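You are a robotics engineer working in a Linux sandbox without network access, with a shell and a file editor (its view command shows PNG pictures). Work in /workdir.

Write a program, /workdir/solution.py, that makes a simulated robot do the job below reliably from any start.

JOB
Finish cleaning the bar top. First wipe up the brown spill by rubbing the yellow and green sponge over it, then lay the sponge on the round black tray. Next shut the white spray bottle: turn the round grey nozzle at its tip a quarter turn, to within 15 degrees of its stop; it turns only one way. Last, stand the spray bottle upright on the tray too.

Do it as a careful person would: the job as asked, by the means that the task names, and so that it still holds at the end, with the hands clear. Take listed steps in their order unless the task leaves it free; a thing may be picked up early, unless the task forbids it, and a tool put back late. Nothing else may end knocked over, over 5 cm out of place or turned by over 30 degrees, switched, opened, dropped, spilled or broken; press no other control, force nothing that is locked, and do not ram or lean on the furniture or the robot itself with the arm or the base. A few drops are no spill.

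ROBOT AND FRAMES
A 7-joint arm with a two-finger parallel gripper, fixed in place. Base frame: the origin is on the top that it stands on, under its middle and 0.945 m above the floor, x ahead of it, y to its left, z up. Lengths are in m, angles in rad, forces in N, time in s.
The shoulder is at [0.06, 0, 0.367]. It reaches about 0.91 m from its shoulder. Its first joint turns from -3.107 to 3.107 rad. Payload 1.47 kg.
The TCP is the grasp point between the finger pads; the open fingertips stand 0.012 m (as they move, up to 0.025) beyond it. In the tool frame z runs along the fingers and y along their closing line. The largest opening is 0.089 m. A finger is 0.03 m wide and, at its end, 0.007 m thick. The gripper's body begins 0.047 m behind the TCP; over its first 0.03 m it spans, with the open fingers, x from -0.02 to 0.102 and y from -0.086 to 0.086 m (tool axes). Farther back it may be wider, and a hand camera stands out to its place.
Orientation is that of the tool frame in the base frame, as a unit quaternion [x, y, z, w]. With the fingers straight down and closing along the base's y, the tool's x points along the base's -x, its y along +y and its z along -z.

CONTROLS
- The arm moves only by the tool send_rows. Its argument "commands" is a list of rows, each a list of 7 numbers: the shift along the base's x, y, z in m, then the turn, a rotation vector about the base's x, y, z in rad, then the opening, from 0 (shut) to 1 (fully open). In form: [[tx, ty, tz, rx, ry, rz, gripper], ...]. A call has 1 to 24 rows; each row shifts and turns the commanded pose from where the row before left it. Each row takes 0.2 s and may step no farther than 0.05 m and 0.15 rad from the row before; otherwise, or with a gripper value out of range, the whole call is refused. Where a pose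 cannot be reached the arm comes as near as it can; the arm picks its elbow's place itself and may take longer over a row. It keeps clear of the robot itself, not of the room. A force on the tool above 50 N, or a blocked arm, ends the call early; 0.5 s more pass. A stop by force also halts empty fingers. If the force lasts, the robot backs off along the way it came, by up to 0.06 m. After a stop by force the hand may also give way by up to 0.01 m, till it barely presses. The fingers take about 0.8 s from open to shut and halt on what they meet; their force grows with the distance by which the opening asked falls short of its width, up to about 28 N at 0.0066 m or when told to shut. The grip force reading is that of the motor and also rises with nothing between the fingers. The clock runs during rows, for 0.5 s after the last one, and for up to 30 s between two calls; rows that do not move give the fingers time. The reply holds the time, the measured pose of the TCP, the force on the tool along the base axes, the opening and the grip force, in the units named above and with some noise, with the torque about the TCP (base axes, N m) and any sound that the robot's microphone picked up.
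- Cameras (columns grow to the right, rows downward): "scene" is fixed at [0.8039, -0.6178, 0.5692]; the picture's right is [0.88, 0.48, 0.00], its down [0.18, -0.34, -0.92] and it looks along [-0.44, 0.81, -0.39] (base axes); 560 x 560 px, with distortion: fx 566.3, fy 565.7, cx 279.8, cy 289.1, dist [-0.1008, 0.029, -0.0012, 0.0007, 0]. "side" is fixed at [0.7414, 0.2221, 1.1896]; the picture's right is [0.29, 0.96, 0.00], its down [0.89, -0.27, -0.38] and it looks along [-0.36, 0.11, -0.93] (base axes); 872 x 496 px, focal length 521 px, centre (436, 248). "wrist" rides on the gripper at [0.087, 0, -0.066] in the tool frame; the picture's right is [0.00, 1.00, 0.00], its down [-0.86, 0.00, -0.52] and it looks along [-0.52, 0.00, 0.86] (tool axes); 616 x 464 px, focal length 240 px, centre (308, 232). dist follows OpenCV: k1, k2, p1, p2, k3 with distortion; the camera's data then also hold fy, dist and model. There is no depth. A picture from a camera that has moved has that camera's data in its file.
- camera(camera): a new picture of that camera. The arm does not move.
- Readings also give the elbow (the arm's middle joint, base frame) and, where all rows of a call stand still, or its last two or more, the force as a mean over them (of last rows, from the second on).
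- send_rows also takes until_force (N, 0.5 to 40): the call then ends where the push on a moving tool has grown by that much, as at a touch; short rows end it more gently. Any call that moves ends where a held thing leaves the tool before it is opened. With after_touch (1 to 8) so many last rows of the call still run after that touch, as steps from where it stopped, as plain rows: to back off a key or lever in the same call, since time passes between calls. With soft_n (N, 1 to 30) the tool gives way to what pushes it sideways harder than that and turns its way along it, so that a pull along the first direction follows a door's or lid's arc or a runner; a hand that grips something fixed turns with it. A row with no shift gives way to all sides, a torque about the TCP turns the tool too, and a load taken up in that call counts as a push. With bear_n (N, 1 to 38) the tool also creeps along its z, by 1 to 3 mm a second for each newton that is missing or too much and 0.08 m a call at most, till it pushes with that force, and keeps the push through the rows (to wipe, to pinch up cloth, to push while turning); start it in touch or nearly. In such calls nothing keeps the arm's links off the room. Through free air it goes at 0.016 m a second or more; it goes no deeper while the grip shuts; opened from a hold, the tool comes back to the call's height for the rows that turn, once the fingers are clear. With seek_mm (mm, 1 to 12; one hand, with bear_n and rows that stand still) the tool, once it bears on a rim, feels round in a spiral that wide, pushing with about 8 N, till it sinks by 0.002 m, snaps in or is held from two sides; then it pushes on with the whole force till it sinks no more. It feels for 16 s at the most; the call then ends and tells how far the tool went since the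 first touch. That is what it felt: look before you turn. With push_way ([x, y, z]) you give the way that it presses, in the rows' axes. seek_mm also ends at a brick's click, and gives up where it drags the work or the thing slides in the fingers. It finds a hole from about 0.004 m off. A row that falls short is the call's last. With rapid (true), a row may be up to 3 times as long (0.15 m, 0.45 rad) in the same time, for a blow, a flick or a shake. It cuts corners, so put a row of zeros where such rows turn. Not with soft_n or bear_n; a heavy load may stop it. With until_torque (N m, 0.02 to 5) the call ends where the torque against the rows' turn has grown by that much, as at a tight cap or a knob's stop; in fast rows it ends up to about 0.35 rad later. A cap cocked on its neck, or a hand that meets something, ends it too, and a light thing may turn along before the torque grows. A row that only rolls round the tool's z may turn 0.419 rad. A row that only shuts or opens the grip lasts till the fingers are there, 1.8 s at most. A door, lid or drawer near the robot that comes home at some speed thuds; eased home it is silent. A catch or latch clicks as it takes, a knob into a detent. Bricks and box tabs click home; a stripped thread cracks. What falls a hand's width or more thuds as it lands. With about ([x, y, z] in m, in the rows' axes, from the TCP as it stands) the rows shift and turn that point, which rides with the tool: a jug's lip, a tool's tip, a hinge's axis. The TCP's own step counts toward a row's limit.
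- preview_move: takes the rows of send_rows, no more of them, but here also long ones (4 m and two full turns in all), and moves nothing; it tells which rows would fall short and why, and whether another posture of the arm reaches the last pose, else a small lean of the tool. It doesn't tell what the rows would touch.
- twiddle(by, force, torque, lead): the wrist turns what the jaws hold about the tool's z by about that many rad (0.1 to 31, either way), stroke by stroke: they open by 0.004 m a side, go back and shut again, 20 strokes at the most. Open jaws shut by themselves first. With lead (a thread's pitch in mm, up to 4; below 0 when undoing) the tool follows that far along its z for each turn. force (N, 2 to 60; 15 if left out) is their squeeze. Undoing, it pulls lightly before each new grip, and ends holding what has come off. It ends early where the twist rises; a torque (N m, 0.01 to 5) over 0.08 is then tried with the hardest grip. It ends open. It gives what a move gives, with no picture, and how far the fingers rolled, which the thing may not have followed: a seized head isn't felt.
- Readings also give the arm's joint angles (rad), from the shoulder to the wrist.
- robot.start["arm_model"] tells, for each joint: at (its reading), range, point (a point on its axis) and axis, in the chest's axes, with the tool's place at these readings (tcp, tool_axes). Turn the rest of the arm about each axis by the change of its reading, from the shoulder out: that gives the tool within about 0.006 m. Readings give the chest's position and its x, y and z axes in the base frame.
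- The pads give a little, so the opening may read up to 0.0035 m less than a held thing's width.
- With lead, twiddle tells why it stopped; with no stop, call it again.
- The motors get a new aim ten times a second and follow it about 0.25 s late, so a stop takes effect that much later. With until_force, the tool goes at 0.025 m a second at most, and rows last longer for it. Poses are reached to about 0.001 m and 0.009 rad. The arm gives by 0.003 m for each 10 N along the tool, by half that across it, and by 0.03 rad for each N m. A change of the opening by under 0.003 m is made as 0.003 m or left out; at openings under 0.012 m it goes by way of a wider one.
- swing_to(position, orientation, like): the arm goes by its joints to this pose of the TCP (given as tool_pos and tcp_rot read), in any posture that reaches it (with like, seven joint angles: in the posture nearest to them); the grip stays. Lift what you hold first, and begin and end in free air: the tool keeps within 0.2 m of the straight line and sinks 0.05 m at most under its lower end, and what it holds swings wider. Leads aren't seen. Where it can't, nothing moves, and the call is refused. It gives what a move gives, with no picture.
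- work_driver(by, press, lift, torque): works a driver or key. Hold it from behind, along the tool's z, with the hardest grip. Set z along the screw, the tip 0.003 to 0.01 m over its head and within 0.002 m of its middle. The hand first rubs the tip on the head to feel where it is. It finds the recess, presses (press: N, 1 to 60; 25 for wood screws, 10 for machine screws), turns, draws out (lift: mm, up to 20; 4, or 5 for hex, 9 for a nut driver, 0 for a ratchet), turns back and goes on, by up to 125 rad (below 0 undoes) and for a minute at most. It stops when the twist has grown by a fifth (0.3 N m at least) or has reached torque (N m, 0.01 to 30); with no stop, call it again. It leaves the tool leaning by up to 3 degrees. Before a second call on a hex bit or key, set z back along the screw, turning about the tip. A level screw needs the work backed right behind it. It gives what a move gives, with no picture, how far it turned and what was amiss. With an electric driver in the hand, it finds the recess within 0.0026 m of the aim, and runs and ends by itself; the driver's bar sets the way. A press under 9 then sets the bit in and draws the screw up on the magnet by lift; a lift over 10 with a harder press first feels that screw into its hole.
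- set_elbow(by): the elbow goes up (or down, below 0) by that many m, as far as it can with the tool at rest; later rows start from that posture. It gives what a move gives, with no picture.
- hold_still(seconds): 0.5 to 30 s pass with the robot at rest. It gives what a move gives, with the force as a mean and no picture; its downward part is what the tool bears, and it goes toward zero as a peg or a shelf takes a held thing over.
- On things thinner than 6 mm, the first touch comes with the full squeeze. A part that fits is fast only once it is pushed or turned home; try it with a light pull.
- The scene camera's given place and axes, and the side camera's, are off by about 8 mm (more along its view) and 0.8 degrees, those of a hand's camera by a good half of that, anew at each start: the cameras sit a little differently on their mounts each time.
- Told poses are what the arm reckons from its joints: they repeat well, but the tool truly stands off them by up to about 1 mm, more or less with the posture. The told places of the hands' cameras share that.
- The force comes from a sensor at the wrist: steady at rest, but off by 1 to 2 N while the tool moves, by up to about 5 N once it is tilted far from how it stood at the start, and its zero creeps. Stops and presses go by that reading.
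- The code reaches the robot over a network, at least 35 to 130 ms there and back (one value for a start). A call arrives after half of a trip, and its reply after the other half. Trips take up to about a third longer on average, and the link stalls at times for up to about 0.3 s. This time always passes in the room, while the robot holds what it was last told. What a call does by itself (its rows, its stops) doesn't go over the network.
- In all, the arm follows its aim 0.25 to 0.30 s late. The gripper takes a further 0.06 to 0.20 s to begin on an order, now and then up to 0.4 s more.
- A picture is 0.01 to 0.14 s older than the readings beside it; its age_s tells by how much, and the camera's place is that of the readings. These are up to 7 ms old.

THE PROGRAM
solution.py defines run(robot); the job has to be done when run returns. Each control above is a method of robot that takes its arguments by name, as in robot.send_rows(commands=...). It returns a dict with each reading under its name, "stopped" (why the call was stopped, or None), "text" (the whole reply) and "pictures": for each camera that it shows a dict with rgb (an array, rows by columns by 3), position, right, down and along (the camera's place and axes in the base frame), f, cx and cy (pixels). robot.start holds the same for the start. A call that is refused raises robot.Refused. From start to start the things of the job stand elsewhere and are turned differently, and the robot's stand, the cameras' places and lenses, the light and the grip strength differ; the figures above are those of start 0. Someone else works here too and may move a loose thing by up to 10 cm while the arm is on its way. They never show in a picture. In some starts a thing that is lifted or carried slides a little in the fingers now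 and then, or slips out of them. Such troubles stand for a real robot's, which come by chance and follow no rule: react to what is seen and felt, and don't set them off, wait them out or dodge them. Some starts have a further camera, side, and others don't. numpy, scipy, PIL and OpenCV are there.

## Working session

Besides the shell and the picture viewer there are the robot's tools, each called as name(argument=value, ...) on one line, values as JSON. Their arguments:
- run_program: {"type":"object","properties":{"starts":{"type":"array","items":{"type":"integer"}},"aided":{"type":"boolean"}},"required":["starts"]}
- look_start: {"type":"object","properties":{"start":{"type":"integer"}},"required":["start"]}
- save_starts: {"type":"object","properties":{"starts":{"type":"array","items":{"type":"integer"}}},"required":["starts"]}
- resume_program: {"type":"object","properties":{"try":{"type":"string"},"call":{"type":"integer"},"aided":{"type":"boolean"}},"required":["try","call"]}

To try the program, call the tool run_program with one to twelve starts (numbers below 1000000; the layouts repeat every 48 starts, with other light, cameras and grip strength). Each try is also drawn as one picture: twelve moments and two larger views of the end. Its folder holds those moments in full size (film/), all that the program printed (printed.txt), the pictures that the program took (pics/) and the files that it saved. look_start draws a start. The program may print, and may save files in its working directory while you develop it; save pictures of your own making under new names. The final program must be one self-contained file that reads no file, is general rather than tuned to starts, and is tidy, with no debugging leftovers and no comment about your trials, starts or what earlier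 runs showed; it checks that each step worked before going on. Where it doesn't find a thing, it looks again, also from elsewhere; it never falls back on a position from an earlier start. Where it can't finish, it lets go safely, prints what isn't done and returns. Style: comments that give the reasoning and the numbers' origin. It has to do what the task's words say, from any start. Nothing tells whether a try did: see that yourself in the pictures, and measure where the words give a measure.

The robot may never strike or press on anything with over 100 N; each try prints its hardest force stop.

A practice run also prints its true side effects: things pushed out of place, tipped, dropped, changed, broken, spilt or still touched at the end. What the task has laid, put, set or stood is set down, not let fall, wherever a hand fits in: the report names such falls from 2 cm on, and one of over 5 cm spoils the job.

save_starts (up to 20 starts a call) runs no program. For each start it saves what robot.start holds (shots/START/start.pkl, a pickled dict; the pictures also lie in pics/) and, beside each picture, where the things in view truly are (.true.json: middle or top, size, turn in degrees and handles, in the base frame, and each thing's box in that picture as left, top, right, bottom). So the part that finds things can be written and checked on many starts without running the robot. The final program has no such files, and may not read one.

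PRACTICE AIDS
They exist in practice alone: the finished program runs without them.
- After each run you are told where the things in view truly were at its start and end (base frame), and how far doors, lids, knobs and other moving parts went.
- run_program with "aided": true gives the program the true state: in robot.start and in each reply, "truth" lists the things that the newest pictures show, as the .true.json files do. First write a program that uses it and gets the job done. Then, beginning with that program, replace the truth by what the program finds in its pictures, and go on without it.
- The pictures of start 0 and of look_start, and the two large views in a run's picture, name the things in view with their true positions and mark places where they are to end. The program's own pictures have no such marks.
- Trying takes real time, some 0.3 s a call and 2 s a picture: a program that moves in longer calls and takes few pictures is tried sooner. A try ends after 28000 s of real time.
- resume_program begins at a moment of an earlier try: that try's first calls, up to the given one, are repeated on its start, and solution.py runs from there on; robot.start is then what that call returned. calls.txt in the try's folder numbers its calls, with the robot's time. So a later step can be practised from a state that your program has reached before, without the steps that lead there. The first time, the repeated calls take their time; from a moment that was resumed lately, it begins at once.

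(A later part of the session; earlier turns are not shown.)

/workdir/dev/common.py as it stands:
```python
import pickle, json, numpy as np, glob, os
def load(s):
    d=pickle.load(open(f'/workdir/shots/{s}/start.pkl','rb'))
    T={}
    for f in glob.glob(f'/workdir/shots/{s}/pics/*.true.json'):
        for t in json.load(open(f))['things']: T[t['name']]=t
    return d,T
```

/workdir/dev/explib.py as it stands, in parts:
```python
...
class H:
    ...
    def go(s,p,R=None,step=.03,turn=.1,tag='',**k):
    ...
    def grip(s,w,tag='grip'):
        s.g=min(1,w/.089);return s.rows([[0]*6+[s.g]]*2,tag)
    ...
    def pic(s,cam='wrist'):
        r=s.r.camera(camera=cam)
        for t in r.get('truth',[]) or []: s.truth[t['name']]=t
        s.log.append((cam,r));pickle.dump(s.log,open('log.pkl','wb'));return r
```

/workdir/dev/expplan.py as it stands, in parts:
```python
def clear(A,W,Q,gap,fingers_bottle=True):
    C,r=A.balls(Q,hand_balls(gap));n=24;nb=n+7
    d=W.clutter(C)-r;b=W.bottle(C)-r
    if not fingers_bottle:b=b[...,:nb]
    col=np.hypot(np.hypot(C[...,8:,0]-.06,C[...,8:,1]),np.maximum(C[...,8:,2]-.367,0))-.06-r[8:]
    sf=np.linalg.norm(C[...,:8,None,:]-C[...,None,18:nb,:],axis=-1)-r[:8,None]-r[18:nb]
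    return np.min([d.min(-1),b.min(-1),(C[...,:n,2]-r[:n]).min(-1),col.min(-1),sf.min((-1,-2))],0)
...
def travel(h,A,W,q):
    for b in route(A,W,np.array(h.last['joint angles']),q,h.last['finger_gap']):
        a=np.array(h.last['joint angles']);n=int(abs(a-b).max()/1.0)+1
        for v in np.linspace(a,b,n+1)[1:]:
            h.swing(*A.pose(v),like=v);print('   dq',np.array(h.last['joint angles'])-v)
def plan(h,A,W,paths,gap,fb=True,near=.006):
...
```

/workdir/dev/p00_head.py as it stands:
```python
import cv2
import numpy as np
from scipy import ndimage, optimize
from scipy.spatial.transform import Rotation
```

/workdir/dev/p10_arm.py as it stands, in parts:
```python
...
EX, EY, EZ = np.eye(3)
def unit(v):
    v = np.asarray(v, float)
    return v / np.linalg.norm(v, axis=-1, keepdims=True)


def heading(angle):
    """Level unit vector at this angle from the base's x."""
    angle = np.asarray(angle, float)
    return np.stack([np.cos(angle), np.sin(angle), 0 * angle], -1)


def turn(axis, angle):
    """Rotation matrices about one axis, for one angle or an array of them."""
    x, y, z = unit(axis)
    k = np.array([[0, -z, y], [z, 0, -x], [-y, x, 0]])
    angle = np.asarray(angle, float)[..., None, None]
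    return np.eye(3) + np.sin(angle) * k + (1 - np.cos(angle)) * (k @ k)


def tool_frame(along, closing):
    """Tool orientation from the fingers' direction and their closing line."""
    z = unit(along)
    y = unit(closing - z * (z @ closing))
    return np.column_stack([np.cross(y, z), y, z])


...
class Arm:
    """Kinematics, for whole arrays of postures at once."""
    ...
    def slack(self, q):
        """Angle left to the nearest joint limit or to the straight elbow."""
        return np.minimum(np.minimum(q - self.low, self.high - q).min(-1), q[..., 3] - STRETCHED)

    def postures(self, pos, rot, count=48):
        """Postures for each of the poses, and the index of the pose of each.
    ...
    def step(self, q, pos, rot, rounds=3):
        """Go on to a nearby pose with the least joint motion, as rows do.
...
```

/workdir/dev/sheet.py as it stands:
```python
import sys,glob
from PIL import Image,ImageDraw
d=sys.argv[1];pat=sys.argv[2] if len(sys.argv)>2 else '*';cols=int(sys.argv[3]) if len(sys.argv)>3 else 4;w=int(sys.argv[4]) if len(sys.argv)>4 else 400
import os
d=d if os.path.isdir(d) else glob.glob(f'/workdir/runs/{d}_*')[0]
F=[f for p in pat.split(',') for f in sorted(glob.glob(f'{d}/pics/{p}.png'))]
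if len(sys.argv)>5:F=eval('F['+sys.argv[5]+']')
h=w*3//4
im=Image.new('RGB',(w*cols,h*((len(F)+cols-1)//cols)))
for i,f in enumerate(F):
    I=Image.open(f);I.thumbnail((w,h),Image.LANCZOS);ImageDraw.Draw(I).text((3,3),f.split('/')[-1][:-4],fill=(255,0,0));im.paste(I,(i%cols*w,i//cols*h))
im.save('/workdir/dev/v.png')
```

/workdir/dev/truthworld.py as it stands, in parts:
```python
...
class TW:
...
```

View /workdir/dev/v.png

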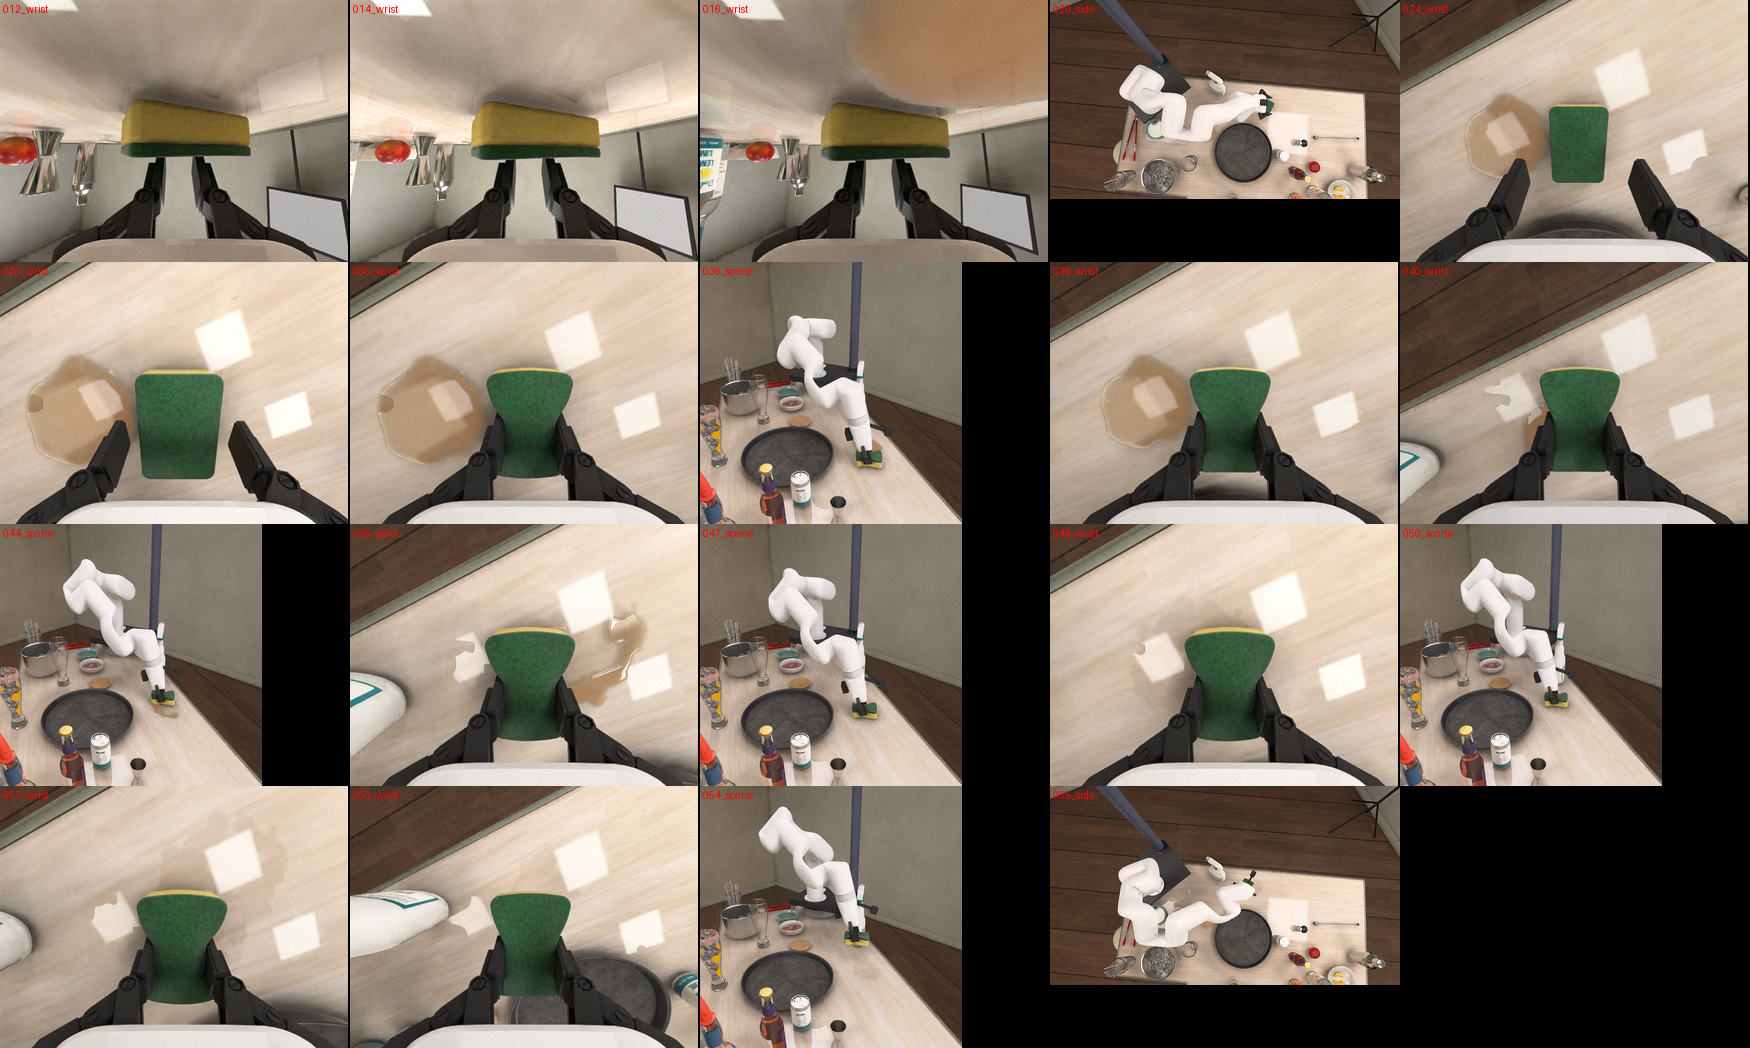

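```bash
cd /workdir/dev; cat >> expplan.py <<'E'
def nozzle_pose(W,beta,phi,flip,back=0):
    ex=heading(W.by);ey=np.cross(EZ,ex)
    z=np.cos(beta)*EX-np.sin(beta)*EZ;up=np.sin(beta)*EX+np.cos(beta)*EZ   # bottle frame
    corner=np.array([-.049,0,.008*np.cos(2*beta) if 0<beta else .015])
    tcp=corner-.015*up-(.025+back)*z
    M=turn(EZ,W.by)@turn(EX,phi)
    return W.b+[0,0,.259]+M@tcp,M@tool_frame(z,EY*flip)
def nozzle_paths(W,sweep=90):
    paths=[];I=[]
    for beta in np.radians([0,22,45,68,90]):
        for p0 in np.arange(sweep-90,91,15):
            for flip in(1,-1):
                ph=np.radians(np.linspace(p0,p0-sweep,6))
                paths.append([nozzle_pose(W,beta,ph[0],flip,.04)]+[nozzle_pose(W,beta,f,flip) for f in ph]+[nozzle_pose(W,beta,ph[-1],flip,.04)]);I.append((round(np.degrees(beta)),int(p0),flip))
    return paths,I
def carry_paths(W,goal,kind):
    paths=[];I=[];G=[]
    if kind=='neck':
        for a in np.radians(np.arange(-120,121,20)):
            for t in np.radians([0,15]):
                z=-heading(a)*np.cos(t)-EZ*np.sin(t)
                for flip in(1,-1):G.append((np.array([0,0,.19])-.012*z,tool_frame(z,heading(a+np.pi/2)*flip),(round(np.degrees(a)),round(np.degrees(t)),flip)))
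    else:
        for t in np.radians([-60,-45,-30,-15,0,15,30,45,60]):
            z=EX*np.sin(t)-EZ*np.cos(t)
            for flip in(1,-1):G.append((np.array([0,0,.25])-.01*z,tool_frame(z,EY*flip),(round(np.degrees(t)),flip)))
    for p,R,info in G:
        for dy in np.radians([-120,-80,-40,0,40,80,120]):
            M=turn(EZ,W.by);c=[(W.b+M@(p-.06*R[:,2]),M@R),(W.b+M@p,M@R)]
            for f in np.linspace(0,1,6):
                M=turn(EZ,W.by+dy*f);c.append((W.b+(goal-W.b)*f+[0,0,.045]+M@p,M@R))
            paths.append(c);I.append(info+(round(np.degrees(dy)),))
    return paths,I
E
cat > t3.py <<'E'
from common import *
exec(open('p00_head.py').read()+open('p10_arm.py').read()+open('truthworld.py').read()+open('expplan.py').read())
np.set_printoptions(precision=2,suppress=True,linewidth=200)
def best(A,W,paths,gap,nb=99):
    P=np.array([[p for p,r in c] for c in paths]);R=np.array([[r for p,r in c] for c in paths])
    Q,i=A.postures(P[:,0],R[:,0],24);sc=np.full(len(Q),.05);sl=A.slack(Q);b0=W.b
    for k in range(P.shape[1]):
        ok=(sl>.2)&(sc>0);Q,i,sc,sl=Q[ok],i[ok],sc[ok],sl[ok]
        if not len(Q):W.b=b0;return -9,0,0
        if k==nb:W.b=b0+9
        Q,e=A.step(Q,P[i,k],R[i,k]);sc=np.minimum(sc,clear(A,W,Q,gap,False));sl=np.minimum(sl,np.where(e<.002,A.slack(Q),0))
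    W.b=b0
    t=np.where(sl>.2,sc,-9);k=t.argmax();return t[k],i[k],(t>.015).sum()
for s in range(48):
    d,T=load(s);A=Arm(d);W=TW(T);out=str(s)
    for sw in(90,45):
        p,I=nozzle_paths(W,sw);c,i,n=best(A,W,p,.04);out+=' noz%d %.3f %s %d'%(sw,c,I[i],n)
    for kind in('neck','head'):
        p,I=carry_paths(W,W.o+.05*unit(W.b-W.o),kind);c,i,n=best(A,W,p,.04,2);out+=' %s %.3f %s %d'%(kind,c,I[i],n)
    print(out)
E
time python3 t3.py
```

```text
0 noz90 0.050 (22, 30, 1) 93 noz45 0.050 (68, 30, 1) 230 neck 0.037 (-80, 15, -1, -40) 165 head 0.038 (0, -1, -120) 528
1 noz90 0.050 (90, 0, 1) 30 noz45 0.050 (68, 15, 1) 178 neck 0.039 (80, 0, 1, 0) 286 head 0.038 (0, 1, -120) 501
2 noz90 0.050 (90, 0, 1) 13 noz45 0.050 (45, -45, -1) 107 neck 0.039 (80, 0, 1, 40) 396 head 0.038 (0, -1, -80) 438
3 noz90 0.050 (0, 0, 1) 108 noz45 0.050 (68, 30, 1) 345 neck 0.039 (100, 0, 1, 0) 605 head 0.038 (0, 1, -120) 795
4 noz90 0.050 (0, 0, 1) 207 noz45 0.050 (0, -45, 1) 617 neck 0.036 (100, 15, -1, 0) 92 head 0.013 (45, 1, 80) 0
5 noz90 -9.000 (0, 0, 1) 0 noz45 0.050 (68, -30, 1) 36 neck 0.039 (100, 0, 1, 0) 657 head -9.000 (-60, 1, -120) 0
6 noz90 0.050 (90, 0, -1) 12 noz45 0.050 (68, -30, 1) 107 neck 0.039 (80, 0, 1, 40) 418 head 0.038 (0, -1, -80) 422
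7 noz90 0.050 (0, 0, 1) 101 noz45 0.050 (0, -45, 1) 364 neck 0.039 (100, 0, 1, 40) 126 head 0.000 (60, -1, 80) 0
8 noz90 0.050 (0, 0, 1) 139 noz45 0.050 (0, -45, 1) 407 neck 0.039 (80, 0, 1, 80) 317 head 0.038 (0, -1, 0) 595
9 noz90 -9.000 (0, 0, 1) 0 noz45 0.050 (90, -45, 1) 13 neck 0.039 (80, 0, 1, 40) 610 head 0.018 (-45, -1, -40) 24
10 noz90 0.050 (90, 75, 1) 52 noz45 0.050 (68, 0, -1) 175 neck 0.036 (100, 15, -1, -40) 403 head 0.038 (0, -1, -120) 605
11 noz90 0.050 (90, 0, 1) 16 noz45 0.050 (68, -15, 1) 134 neck 0.039 (80, 0, 1, 40) 348 head 0.038 (0, -1, -80) 623
12 noz90 0.050 (0, 0, 1) 90 noz45 0.050 (0, -45, 1) 295 neck 0.039 (100, 0, 1, 40) 327 head 0.038 (0, -1, -80) 606
13 noz90 0.050 (90, 90, -1) 87 noz45 0.050 (90, 30, -1) 272 neck 0.036 (80, 15, -1, -80) 144 head 0.038 (0, 1, -120) 538
14 noz90 0.050 (0, 0, 1) 126 noz45 0.050 (0, -45, 1) 364 neck 0.039 (80, 0, 1, 80) 345 head 0.038 (0, 1, -120) 615
15 noz90 0.050 (0, 0, 1) 168 noz45 0.050 (0, 30, -1) 615 neck 0.039 (80, 0, 1, 0) 253 head 0.027 (30, -1, 80) 28
16 noz90 0.050 (90, 45, 1) 74 noz45 0.050 (45, 90, -1) 211 neck 0.036 (80, 15, -1, 120) 104 head 0.038 (0, 1, -120) 545
17 noz90 0.050 (90, 75, 1) 48 noz45 0.050 (90, 30, -1) 149 neck 0.036 (80, 15, -1, -80) 173 head 0.038 (0, 1, -120) 492
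18 noz90 0.050 (0, 0, 1) 147 noz45 0.050 (0, -45, 1) 405 neck 0.039 (80, 0, 1, 80) 356 head 0.038 (0, -1, -120) 676
19 noz90 0.050 (68, 60, 1) 85 noz45 0.050 (90, 45, 1) 250 neck 0.031 (60, 15, -1, -80) 102 head 0.038 (0, 1, -80) 622
20 noz90 0.050 (0, 0, 1) 125 noz45 0.050 (90, 30, -1) 363 neck 0.036 (80, 15, -1, 80) 216 head 0.038 (0, -1, -40) 652
21 noz90 0.050 (45, 45, 1) 61 noz45 0.050 (90, 45, -1) 206 neck 0.036 (80, 15, -1, -40) 180 head 0.038 (0, -1, -120) 481
22 noz90 0.050 (45, 15, 1) 91 noz45 0.050 (68, 30, 1) 275 neck 0.036 (-100, 15, -1, -40) 167 head 0.038 (0, -1, -120) 518
23 noz90 0.050 (0, 0, 1) 153 noz45 0.050 (0, -45, 1) 498 neck 0.039 (100, 0, 1, 40) 207 head 0.013 (45, 1, 40) 0
24 noz90 0.050 (0, 15, 1) 119 noz45 0.050 (0, -45, 1) 326 neck 0.036 (100, 15, -1, -120) 258 head 0.038 (0, -1, -40) 569
25 noz90 0.050 (22, 45, 1) 87 noz45 0.050 (90, 30, -1) 276 neck 0.036 (80, 15, -1, -80) 237 head 0.038 (0, -1, -40) 494
26 noz90 0.050 (0, 0, 1) 86 noz45 0.050 (0, -45, 1) 262 neck 0.031 (-60, 15, -1, -40) 72 head 0.038 (0, 1, -40) 556
27 noz90 0.050 (0, 0, 1) 160 noz45 0.050 (90, 30, -1) 462 neck 0.039 (100, 0, 1, 80) 328 head 0.038 (0, -1, -40) 525
28 noz90 0.050 (0, 90, -1) 83 noz45 0.050 (0, -45, 1) 302 neck 0.039 (100, 0, 1, 40) 352 head 0.038 (0, 1, -120) 590
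29 noz90 0.050 (0, 0, 1) 158 noz45 0.050 (90, 15, -1) 445 neck 0.039 (80, 0, 1, 120) 245 head 0.038 (0, 1, -120) 460
30 noz90 -9.000 (0, 0, 1) 0 noz45 0.050 (68, -45, 1) 28 neck 0.039 (80, 0, 1, 40) 729 head 0.035 (-15, -1, -120) 219
31 noz90 0.050 (90, 45, 1) 59 noz45 0.050 (68, 45, 1) 160 neck 0.031 (60, 15, -1, -80) 102 head 0.038 (0, 1, -80) 548
32 noz90 -9.000 (0, 0, 1) 0 noz45 0.050 (68, -30, 1) 25 neck 0.039 (80, 0, 1, 80) 523 head -9.000 (-60, 1, -120) 0
33 noz90 0.050 (90, 0, 1) 12 noz45 0.050 (68, -45, 1) 131 neck 0.039 (80, 0, 1, 40) 423 head 0.038 (0, 1, -80) 540
34 noz90 0.050 (90, 0, 1) 23 noz45 0.050 (90, 45, 1) 156 neck 0.039 (80, 0, 1, 0) 308 head 0.038 (0, -1, -120) 568
35 noz90 0.050 (45, 90, 1) 176 noz45 0.050 (22, 60, -1) 532 neck 0.031 (-60, 15, -1, -40) 137 head 0.038 (0, 1, -80) 838
36 noz90 0.050 (0, 0, 1) 114 noz45 0.050 (0, -45, 1) 304 neck 0.036 (100, 15, -1, 40) 231 head 0.038 (0, 1, -80) 682
37 noz90 0.050 (0, 0, 1) 67 noz45 0.050 (90, 30, 1) 220 neck 0.036 (100, 15, -1, 40) 176 head 0.038 (0, -1, -80) 516
38 noz90 0.050 (68, 0, 1) 63 noz45 0.050 (68, 15, 1) 243 neck 0.036 (-100, 15, -1, -40) 159 head 0.038 (0, 1, -120) 555
39 noz90 0.050 (0, 0, 1) 82 noz45 0.050 (0, -45, 1) 280 neck 0.039 (80, 0, 1, 80) 338 head 0.038 (0, 1, -120) 576
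40 noz90 0.050 (90, 75, 1) 39 noz45 0.050 (90, 60, -1) 141 neck 0.036 (100, 15, -1, -80) 116 head 0.038 (0, 1, -120) 574
41 noz90 0.050 (90, 0, 1) 21 noz45 0.050 (45, -45, 1) 109 neck 0.039 (80, 0, 1, 0) 394 head 0.038 (0, 1, -120) 653
42 noz90 0.050 (90, 30, -1) 46 noz45 0.050 (90, 60, 1) 208 neck 0.036 (-100, 15, -1, -80) 183 head 0.038 (0, -1, -120) 434
43 noz90 0.050 (0, 75, 1) 183 noz45 0.050 (90, 15, -1) 510 neck 0.039 (100, 0, 1, 120) 251 head 0.038 (0, 1, -120) 284
44 noz90 0.050 (68, 0, 1) 40 noz45 0.050 (68, 15, 1) 197 neck 0.039 (80, 0, 1, 40) 326 head 0.038 (0, 1, -120) 597
45 noz90 0.050 (68, 90, 1) 25 noz45 0.050 (90, 60, -1) 110 neck 0.036 (80, 15, -1, -80) 164 head 0.038 (0, -1, -80) 527
46 noz90 0.050 (90, 0, 1) 8 noz45 0.050 (90, 30, -1) 115 neck 0.039 (80, 0, 1, 40) 322 head 0.038 (0, 1, -120) 475
47 noz90 0.050 (0, 0, -1) 71 noz45 0.050 (22, 30, 1) 209 neck 0.036 (-80, 15, -1, -40) 137 head 0.038 (0, 1, -80) 484
real	1m34.099s
user	1m33.195s
sys	0m0.810s
```

```bash
cd /workdir/dev; cat > e3.py <<'E'
def run(robot):
    h=H(robot);A=Arm(robot.start);h.pic('side');h.pic('scene');W=TW(h.truth)
    def noz(): t=h.truth['spray bottle nozzle'];b=h.truth['spray bottle'];print('   NOZ',t['now'],t['centre'],b['centre'],b['yaw'],b['tilt'],h.truth['spray bottle trigger']['now'])
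    sweep=90
    paths,I=nozzle_paths(W,90)
    try:q,i=plan(h,A,W,paths,.04,False)
    except ValueError:sweep=45
    for k in range(90//sweep):
        W=TW(h.truth);paths,I=nozzle_paths(W,sweep);q,i=plan(h,A,W,paths,.04,False);print(I[i])
        h.grip(.04);travel(h,A,W,q);h.pic();noz();W=TW(h.truth);c=nozzle_paths(W,sweep)[0][i]
        h.go(*c[1],step=.01);h.pic();h.grip(0);h.pic();noz()
        for k,(p,R) in enumerate(c[2:-1]):
            h.go(p,R,step=.01,turn=.06,tag='turn')
            if k%2==0:h.pic();noz()
        h.grip(.04);h.go(*c[-1],step=.01);h.pic();noz()
    W=TW(h.truth);paths,I=carry_paths(W,W.o+.05*unit(W.b-W.o),'neck')
    b0=W.b;keep=W.bottle
    ok=[k for k,x in enumerate(I) if x[1]==0 and x[2]==1] 
    W.bottle=lambda P:9+0*P[...,0]
    q,i=plan(h,A,W,[paths[k] for k in ok],.05,False);i=ok[i];print(I[i]);W.bottle=keep
    h.grip(.05);travel(h,A,W,q);h.pic();noz();W=TW(h.truth);c=carry_paths(W,W.o+.05*unit(W.b-W.o),'neck')[0][i]
    h.go(*c[0]);h.go(*c[1],step=.01);h.pic();h.grip(0);h.pic();noz()
    for p,R in c[2:]:h.go(p,R,step=.015,turn=.06,tag='carry');h.pic('side');noz()
    h.go(h.p-[0,0,.05],step=.004,until_force=5,tag='down');h.pic();noz();h.grip(.05);h.go(h.p-.07*h.R[:,2],step=.01);h.pic();noz()
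E
cat explib.py p00_head.py p10_arm.py truthworld.py expplan.py e3.py > ../solution.py
```

```text
(no output)
```

run_program(starts=[1,5], aided=true)

```text
start 1: the program ran to its end; ended at 54 s after 50 calls; force stops 0; side effects: sponge was laid on the spill, not wiped over it; picture: runs/007_start1/film.png
truly, at the start (base frame, m): sponge middle [0.503, 0.632, 0.016]; round tray middle [0.636, 0.212, 0.012], turned -135.0 degrees; spray bottle nozzle middle [0.228, 0.227, 0.259], turned to 90.0 degrees (shut 0.0, open 90.0); spray bottle middle [0.274, 0.245, 0.135], turned 21.0 degrees; spray bottle trigger middle [0.24, 0.232, 0.225], turned to -0.0 degrees (shut 0.0, open 20.0)
truly, at the end (base frame, m): sponge middle [0.503, 0.632, 0.016]; round tray middle [0.636, 0.212, 0.012], turned -135.0 degrees; spray bottle nozzle middle [0.562, 0.171, 0.263], turned to 0.1 degrees (shut 0.0, open 90.0); spray bottle middle [0.587, 0.214, 0.139], turned 59.0 degrees; spray bottle trigger middle [0.568, 0.182, 0.229], turned to -0.0 degrees (shut 0.0, open 20.0); scored flap middle [0.786, 0.363, 0.095], turned to 0.0 degrees (shut 0.0, open 80.0); ring pull middle [0.795, 0.383, 0.097], turned to -0.0 degrees (shut 0.0, open 85.0); coaster middle [0.403, 0.113, 0.003], turned -127.0 degrees; lemon-lime soda can middle [0.792, 0.375, 0.05], turned -115.0 degrees; plain tall glass middle [0.484, -0.039, 0.113], turned -135.0 degrees; ice cube middle [0.773, 0.001, 0.194], turned -141.0 degrees; ice cube middle [0.796, 0.02, 0.194], turned -137.0 degrees; twist-off cap middle [0.912, 0.368, 0.226], turned -105.0 degrees; spirit measure middle [0.813, 0.509, 0.044], turned -135.0 degrees; sugar-rimmed glass middle [0.79, 0.004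, 0.113], turned -135.0 degrees; peach bellini bottle middle [0.912, 0.368, 0.113], turned -105.0 degrees
truly, parts that move: spray bottle nozzle turns from 0 (shut) to 90 (open) degrees: 90 at the start, 0.1 to 90 on the way, 0.1 at the end; spray bottle trigger turns from 0 (shut) to 20 (open) degrees: -0 at the start, -0 to -0 on the way, -0 at the end; scored flap turns from 0 (shut) to 80 (open) degrees: 0 at the start, 0 to 0 on the way, 0 at the end; ring pull turns from 0 (shut) to 85 (open) degrees: -0 at the start, -0 to -0 on the way, -0 at the end
7, 2.47]  
 t 35.1 p [0.2798, 0.2584, 0.1903] F [0.5, 0.1, 0.2] M [0.04, -0.01, -0.07] gap 0.05 0.0 q [-1.543, -1.162, 2.499, 1.436, -0.101, 2.142, 2.503]  
grip t 37.1 p [0.2797, 0.258, 0.1908] F [-1.6, -0.1, 3.7] M [0.0, 0.03, -0.12] gap 0.0317 20.4 q [-1.541, -1.162, 2.499, 1.438, -0.101, 2.143, 2.501]  ['mean force: [-1.14, 0.13, 2.83]']
   NOZ 0.1 [0.231, 0.226, 0.26] [0.275, 0.244, 0.135] 21.0 1 -0.0
carry t 38.4 p [0.281, 0.2587, 0.234] F [0.3, 0.1, -7.9] M [0.12, -0.02, -0.05] gap 0.031 17.9 q [-1.515, -1.072, 2.468, 1.48, -0.154, 2.18, 2.47]  
   NOZ 0.1 [0.23, 0.227, 0.301] [0.277, 0.245, 0.177] 20.0 0 -0.0
carry t 39.8 p [0.3405, 0.2532, 0.2352] F [0.3, 0.4, -7.9] M [0.11, -0.01, -0.05] gap 0.031 17.9 q [-1.548, -1.08, 2.457, 1.478, -0.3, 2.056, 2.379]  
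   NOZ 0.1 [0.295, 0.215, 0.303] [0.338, 0.239, 0.179] 28.0 1 -0.0
carry t 41.5 p [0.4001, 0.247, 0.2344] F [0.2, -0.4, -8.0] M [0.11, -0.01, -0.04] gap 0.031 18.0 q [-1.587, -1.084, 2.454, 1.501, -0.443, 1.908, 2.325]  
   NOZ 0.1 [0.36, 0.203, 0.302] [0.4, 0.232, 0.178] 37.0 0 -0.0
carry t 43.1 p [0.4601, 0.2405, 0.2349] F [0.2, 0.5, -7.7] M [0.17, 0.03, -0.06] gap 0.031 18.3 q [-1.621, -1.086, 2.424, 1.529, -0.557, 1.738, 2.286]  
   NOZ 0.1 [0.426, 0.191, 0.302] [0.462, 0.226, 0.179] 44.0 0 -0.0
carry t 44.9 p [0.5198, 0.2343, 0.2351] F [-0.2, 0.2, -7.7] M [0.14, 0.04, 0.01] gap 0.031 18.2 q [-1.656, -1.091, 2.386, 1.566, -0.672, 1.55, 2.269]  
   NOZ 0.1 [0.494, 0.18, 0.303] [0.524, 0.22, 0.179] 52.0 0 -0.0
carry t 46.6 p [0.5808, 0.2264, 0.2359] F [0.3, 0.0, -7.1] M [0.16, 0.08, -0.05] gap 0.031 18.5 q [-1.728, -1.098, 2.365, 1.571, -0.798, 1.372, 2.278]  
   NOZ 0.1 [0.562, 0.169, 0.303] [0.586, 0.212, 0.179] 60.0 0 -0.0
down t 49.9 p [0.5806, 0.2272, 0.1955] F [0.9, 1.1, -4.1] M [0.13, -0.03, -0.04] gap 0.031 17.5 q [-1.756, -1.187, 2.396, 1.518, -0.764, 1.367, 2.318] stopped in row 13: the force on the tool changed by as much  ['stopped in row 13: the force on the tool changed by as much as was asked; the commanded pose now lie']
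   NOZ 0.1 [0.562, 0.17, 0.263] [0.586, 0.213, 0.139] 60.0 0 -0.0
grip t 51.3 p [0.5806, 0.2271, 0.1955] F [0.3, 0.1, 0.1] M [0.01, -0.01, -0.06] gap 0.0504 0.1 q [-1.756, -1.187, 2.396, 1.518, -0.764, 1.367, 2.318]  ['mean force: [0.4, 0.43, -0.75]']
 t 53.5 p [0.544, 0.2865, 0.1953] F [0.2, 0.3, 0.2] M [0.04, 0.01, -0.06] gap 0.0504 0.1 q [-1.691, -1.246, 2.412, 1.374, -0.675, 1.506, 2.258]  
   NOZ 0.1 [0.562, 0.171, 0.263] [0.587, 0.214, 0.139] 59.0 0 -0.0

start 5: the program ran to its end; ended at 63 s after 66 calls; force stops 0; side effects: sponge was laid on the spill, not wiped over it; picture: runs/007_start5/film.png
truly, at the start (base frame, m): sponge middle [0.274, 0.052, 0.016]; round tray middle [0.6, 0.3, 0.012], turned 0.0 degrees; spray bottle nozzle middle [0.824, -0.084, 0.259], turned to 90.0 degrees (shut 0.0, open 90.0); spray bottle middle [0.812, -0.036, 0.135], turned 104.0 degrees; twist-off cap middle [0.295, 0.385, 0.226], turned 30.0 degrees; ring pull middle [0.367, 0.292, 0.097], turned to -0.0 degrees (shut 0.0, open 85.0); scored flap middle [0.388, 0.3, 0.095], turned to 0.0 degrees (shut 0.0, open 80.0); spirit measure middle [0.265, 0.215, 0.044], turned 0.0 degrees; lemon-lime soda can middle [0.375, 0.295, 0.05], turned 20.0 degrees; peach bellini bottle middle [0.295, 0.385, 0.113], turned 30.0 degrees; pour spout middle [0.18, 0.49, 0.307], turned 24.0 degrees
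truly, at the end (base frame, m): sponge middle [0.274, 0.052, 0.016]; round tray middle [0.6, 0.3, 0.012], turned 0.0 degrees; spray bottle nozzle middle [0.668, 0.229, 0.263], turned to 0.3 degrees (shut 0.0, open 90.0); spray bottle middle [0.628, 0.258, 0.139], turned 145.0 degrees; spray bottle trigger middle [0.658, 0.236, 0.229], turned to -0.0 degrees (shut 0.0, open 20.0); scored flap middle [0.388, 0.3, 0.095], turned to 0.0 degrees (shut 0.0, open 80.0); ring pull middle [0.367, 0.292, 0.097], turned to -0.0 degrees (shut 0.0, open 85.0); lemon-lime soda can middle [0.375, 0.295, 0.05], turned 20.0 degrees; coaster middle [0.835, 0.205, 0.003], turned 8.0 degrees; twist-off cap middle [0.295, 0.385, 0.226], turned 30.0 degrees; plain tall glass middle [0.885, 0.37, 0.113], turned 0.0 degrees; spirit measure middle [0.265, 0.215, 0.044], turned 0.0 degrees; ice cube middle [0.624, 0.549, 0.194], turned -2.0 degrees; ice cube middle [0.653, 0.546, 0.194], turned -6.0 degrees; peach bellini bottle middle [0.295, 0.385, 0.113], turned 30.0 degrees; ice cube middle [0.651, 0.563, 0.221], turned 7.0 degrees
truly, parts that move: spray bottle nozzle turns from 0 (shut) to 90 (open) degrees: 90 at the start, 0.3 to 90 on the way, 0.3 at the end; ring pull turns from 0 (shut) to 85 (open) degrees: -0 at the start, -0 to -0 on the way, -0 at the end; scored flap turns from 0 (shut) to 80 (open) degrees: 0 at the start, 0 to 0 on the way, 0 at the end; spray bottle trigger turns from 0 (shut) to 20 (open) degrees: -0 at the start, -0 to -0 on the way, -0 at the end
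F [-0.2, 0.1, -0.1] M [0.0, 0.01, -0.01] gap 0.0499 0.1 q [2.363, -1.609, -2.306, 1.23, -1.4, -0.7, 0.059]  
grip t 46.2 p [0.8006, -0.041, 0.1908] F [0.0, -2.1, 2.3] M [0.02, 0.04, -0.02] gap 0.0312 27.4 q [2.361, -1.609, -2.302, 1.234, -1.393, -0.7, 0.045]  ['mean force: [0.1, -1.32, 1.01]']
   NOZ 0.3 [0.825, -0.085, 0.26] [0.813, -0.038, 0.135] 104.0 1 -0.0
carry t 47.6 p [0.8006, -0.0394, 0.2332] F [-0.1, -0.1, -8.0] M [-0.02, 0.08, 0.04] gap 0.0307 25.8 q [2.316, -1.489, -2.283, 1.381, -1.293, -0.668, -0.014]  
   NOZ 0.3 [0.825, -0.084, 0.301] [0.812, -0.036, 0.177] 105.0 0 -0.0
carry t 49.3 p [0.765, 0.0172, 0.2357] F [-0.5, 0.6, -8.4] M [0.0, 0.06, -0.03] gap 0.0307 26.3 q [2.3, -1.447, -2.292, 1.522, -1.37, -0.709, 0.003]  
   NOZ 0.3 [0.795, -0.024, 0.303] [0.777, 0.022, 0.18] 113.0 1 -0.0
carry t 51.0 p [0.7285, 0.0741, 0.2352] F [-0.4, 0.0, -8.3] M [-0.02, 0.05, -0.01] gap 0.0307 26.1 q [2.309, -1.415, -2.299, 1.639, -1.429, -0.733, 0.009]  
   NOZ 0.3 [0.763, 0.037, 0.303] [0.739, 0.081, 0.179] 120.0 1 -0.0
carry t 52.6 p [0.6932, 0.131, 0.2356] F [0.0, -0.3, -8.0] M [-0.05, 0.06, 0.01] gap 0.0307 25.7 q [2.347, -1.391, -2.309, 1.698, -1.522, -0.749, 0.058]  
   NOZ 0.3 [0.733, 0.1, 0.303] [0.703, 0.139, 0.179] 128.0 0 -0.0
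carry t 54.3 p [0.6567, 0.1893, 0.2348] F [-0.2, -0.6, -8.5] M [-0.02, 0.03, 0.03] gap 0.0307 26.2 q [2.407, -1.374, -2.314, 1.744, -1.592, -0.761, 0.091]  
   NOZ 0.3 [0.701, 0.164, 0.303] [0.665, 0.198, 0.179] 136.0 0 -0.0
carry t 56.0 p [0.6212, 0.2475, 0.2352] F [-0.1, -0.5, -8.3] M [-0.05, 0.03, 0.05] gap 0.0307 25.8 q [2.484, -1.377, -2.306, 1.751, -1.676, -0.757, 0.148]  
   NOZ 0.3 [0.668, 0.229, 0.303] [0.628, 0.258, 0.179] 144.0 0 -0.0
down t 59.3 p [0.6212, 0.2479, 0.1952] F [-0.5, 0.1, -4.6] M [0.0, -0.06, 0.01] gap 0.0307 26.5 q [2.531, -1.466, -2.358, 1.663, -1.702, -0.799, 0.129] stopped in row 13: the force on the tool changed by as much  ['stopped in row 13: the force on the tool changed by as much as was asked; the commanded pose now lie']
   NOZ 0.3 [0.668, 0.229, 0.263] [0.628, 0.258, 0.139] 144.0 0 -0.0
grip t 60.7 p [0.6212, 0.2471, 0.1952] F [0.0, 0.0, -0.4] M [0.05, -0.01, 0.03] gap 0.0504 0.0 q [2.529, -1.466, -2.358, 1.663, -1.703, -0.801, 0.131]  ['mean force: [-0.22, -0.01, -1.15]']
 t 62.7 p [0.5906, 0.184, 0.195] F [-0.2, 0.2, 0.0] M [-0.01, 0.01, -0.02] gap 0.0504 0.0 q [2.377, -1.401, -2.414, 1.785, -1.794, -0.867, 0.155]  
   NOZ 0.3 [0.668, 0.229, 0.263] [0.628, 0.258, 0.139] 145.0 0 -0.0
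```

```bash
cd /workdir/runs; for s in 1 5; do grep -v -e dq -e swing 007_start$s/printed.txt | sed 's/ q \[.*//' | head -24 | cut -c1-130; done; python3 ../dev/sheet.py 007_start1 '*wrist' 5 350 1:
```

```text
plan 180 56 0.05092688421817506 0.40009059417761783 [ 0.9514 -0.6927  0.0022  2.6679  0.0015  1.1663 -2.5557] [ 1.1366  0.7711  0.
plan 180 56 0.05092688421817506 0.40009059417761783 [ 0.9514 -0.6927  0.0022  2.6679  0.0015  1.1663 -2.5557] [ 1.1366  0.7711  0.
(90, 0, 1)
grip t 2.6 p [0.3015, 0.4406, 0.4988] F [0.2, -0.2, 0.0] M [0.02, 0.04, 0.0] gap 0.0396 0.0
   NOZ 90.0 [0.228, 0.227, 0.259] [0.274, 0.245, 0.135] 21.0 0 -0.0
 t 7.2 p [0.2191, 0.2239, 0.2762] F [-0.3, 0.1, 0.1] M [-0.01, -0.06, -0.01] gap 0.0396 0.0
grip t 8.6 p [0.219, 0.2239, 0.2761] F [0.2, -0.1, 0.0] M [-0.01, 0.0, -0.01] gap 0.0241 19.2
   NOZ 90.0 [0.228, 0.227, 0.259] [0.274, 0.245, 0.135] 21.0 0 -0.0
turn t 10.4 p [0.2173, 0.2289, 0.2757] F [-0.9, -0.2, -0.3] M [0.04, -0.07, 0.0] gap 0.0241 19.9
   NOZ 72.5 [0.228, 0.227, 0.259] [0.274, 0.244, 0.135] 21.0 0 -0.0
turn t 12.3 p [0.2153, 0.2337, 0.273] F [-0.6, -1.0, 2.8] M [-0.01, -0.04, -0.04] gap 0.0241 19.9
turn t 14.1 p [0.2141, 0.2369, 0.2691] F [-0.3, 1.1, 3.2] M [-0.04, -0.04, -0.02] gap 0.0241 20.1
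   NOZ 36.2 [0.228, 0.227, 0.259] [0.274, 0.245, 0.135] 21.0 0 -0.0
turn t 15.9 p [0.2129, 0.2394, 0.2645] F [0.8, 0.9, 3.7] M [0.05, -0.12, -0.04] gap 0.0238 19.4
turn t 17.7 p [0.2129, 0.2389, 0.2594] F [-0.4, 0.8, 4.0] M [0.0, -0.05, -0.04] gap 0.0238 20.2
   NOZ 0.2 [0.228, 0.226, 0.259] [0.274, 0.244, 0.135] 21.0 0 -0.0
grip t 19.2 p [0.2125, 0.2387, 0.2579] F [0.4, 0.4, -0.1] M [-0.01, 0.0, -0.08] gap 0.04 0.0
 t 20.8 p [0.1992, 0.2773, 0.2588] F [0.3, 0.1, 0.0] M [0.01, 0.0, -0.05] gap 0.04 0.0
   NOZ 0.1 [0.228, 0.227, 0.259] [0.274, 0.245, 0.135] 21.0 0 -0.0
plan 67 67 0.06 0.3855571416960313 [-1.7317 -1.3172  2.6688  0.9736 -0.1723  2.3856  2.5557] [-1.8401 -1.0168  2.5356  1.562  -0.9
(60, 0, 1, 40)
grip t 22.3 p [0.1992, 0.2771, 0.2588] F [0.4, 0.2, 0.0] M [0.0, 0.0, -0.08] gap 0.05 0.2
   NOZ 0.1 [0.228, 0.227, 0.259] [0.274, 0.245, 0.135] 21.0 0 -0.0
 t 33.3 p [0.2898, 0.3173, 0.1902] F [0.5, 0.0, 0.1] M [0.03, -0.01, -0.08] gap 0.05 0.0
plan 80 83 0.05131943278258218 0.49086403407106927 [ 2.3599 -0.887  -2.2126  1.3188 -0.648   0.7533 -1.683 ] [ 2.3256 -0.9574 -2.5
(90, -30, -1)
grip t 1.9 p [0.3779, 0.1025, 0.3942] F [0.0, -0.1, -0.1] M [0.02, 0.0, 0.01] gap 0.0397 0.1
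   NOZ 90.0 [0.824, -0.084, 0.259] [0.812, -0.036, 0.135] 104.0 0 -0.0
 t 6.8 p [0.8181, -0.0951, 0.2746] F [-0.2, -0.3, 0.0] M [0.05, -0.02, 0.02] gap 0.0397 0.1
grip t 8.2 p [0.8179, -0.0952, 0.2745] F [-0.4, -0.1, 0.2] M [-0.04, -0.01, 0.0] gap 0.0237 27.8
   NOZ 90.0 [0.824, -0.084, 0.259] [0.812, -0.036, 0.135] 105.0 0 -0.0
turn t 9.6 p [0.8162, -0.0959, 0.273] F [0.5, -0.3, 1.7] M [0.05, -0.05, -0.04] gap 0.0237 28.0
   NOZ 80.8 [0.825, -0.084, 0.259] [0.812, -0.037, 0.135] 105.0 0 -0.0
turn t 11.0 p [0.8141, -0.0964, 0.2711] F [-0.8, 0.2, 3.4] M [0.0, -0.06, 0.01] gap 0.0237 27.9
turn t 12.3 p [0.8124, -0.0969, 0.2685] F [-0.6, 0.4, 3.0] M [0.01, -0.07, 0.0] gap 0.0237 27.9
   NOZ 62.8 [0.825, -0.084, 0.259] [0.812, -0.036, 0.135] 105.0 0 -0.0
turn t 13.7 p [0.8113, -0.097, 0.2662] F [-0.8, 0.3, 4.0] M [-0.05, -0.12, -0.03] gap 0.0237 27.9
turn t 14.9 p [0.8102, -0.0973, 0.2636] F [-1.2, 0.1, 5.0] M [0.06, 0.0, 0.05] gap 0.0237 27.7
   NOZ 45.1 [0.825, -0.084, 0.259] [0.812, -0.037, 0.135] 105.0 0 -0.0
grip t 16.8 p [0.8102, -0.0973, 0.2636] F [-0.7, 0.2, 0.1] M [-0.01, 0.0, -0.04] gap 0.0397 0.0
 t 18.2 p [0.7728, -0.1064, 0.2718] F [-0.5, -0.1, 0.1] M [0.0, 0.0, 0.0] gap 0.0397 0.0
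   NOZ 45.1 [0.825, -0.084, 0.259] [0.812, -0.037, 0.135] 105.0 0 -0.0
plan 81 81 0.05135234016168301 0.5262674671630658 [ 2.2379 -0.8038 -2.2688  1.6447 -0.5033  0.2528 -1.8077] [ 2.1011 -1.4196 -2.18
(90, -45, -1)
grip t 19.4 p [0.773, -0.1064, 0.2713] F [-0.4, -0.2, 0.1] M [0.0, 0.01, 0.03] gap 0.0397 0.0
   NOZ 45.1 [0.825, -0.084, 0.259] [0.812, -0.037, 0.135] 105.0 0 -0.0
 t 26.0 p [0.8152, -0.0943, 0.2735] F [-0.5, -0.2, 0.2] M [0.01, -0.02, 0.01] gap 0.0397 0.1
grip t 27.5 p [0.8151, -0.0946, 0.2718] F [-0.2, -0.7, 0.2] M [-0.04, -0.01, 0.0] gap 0.024 27.6
```

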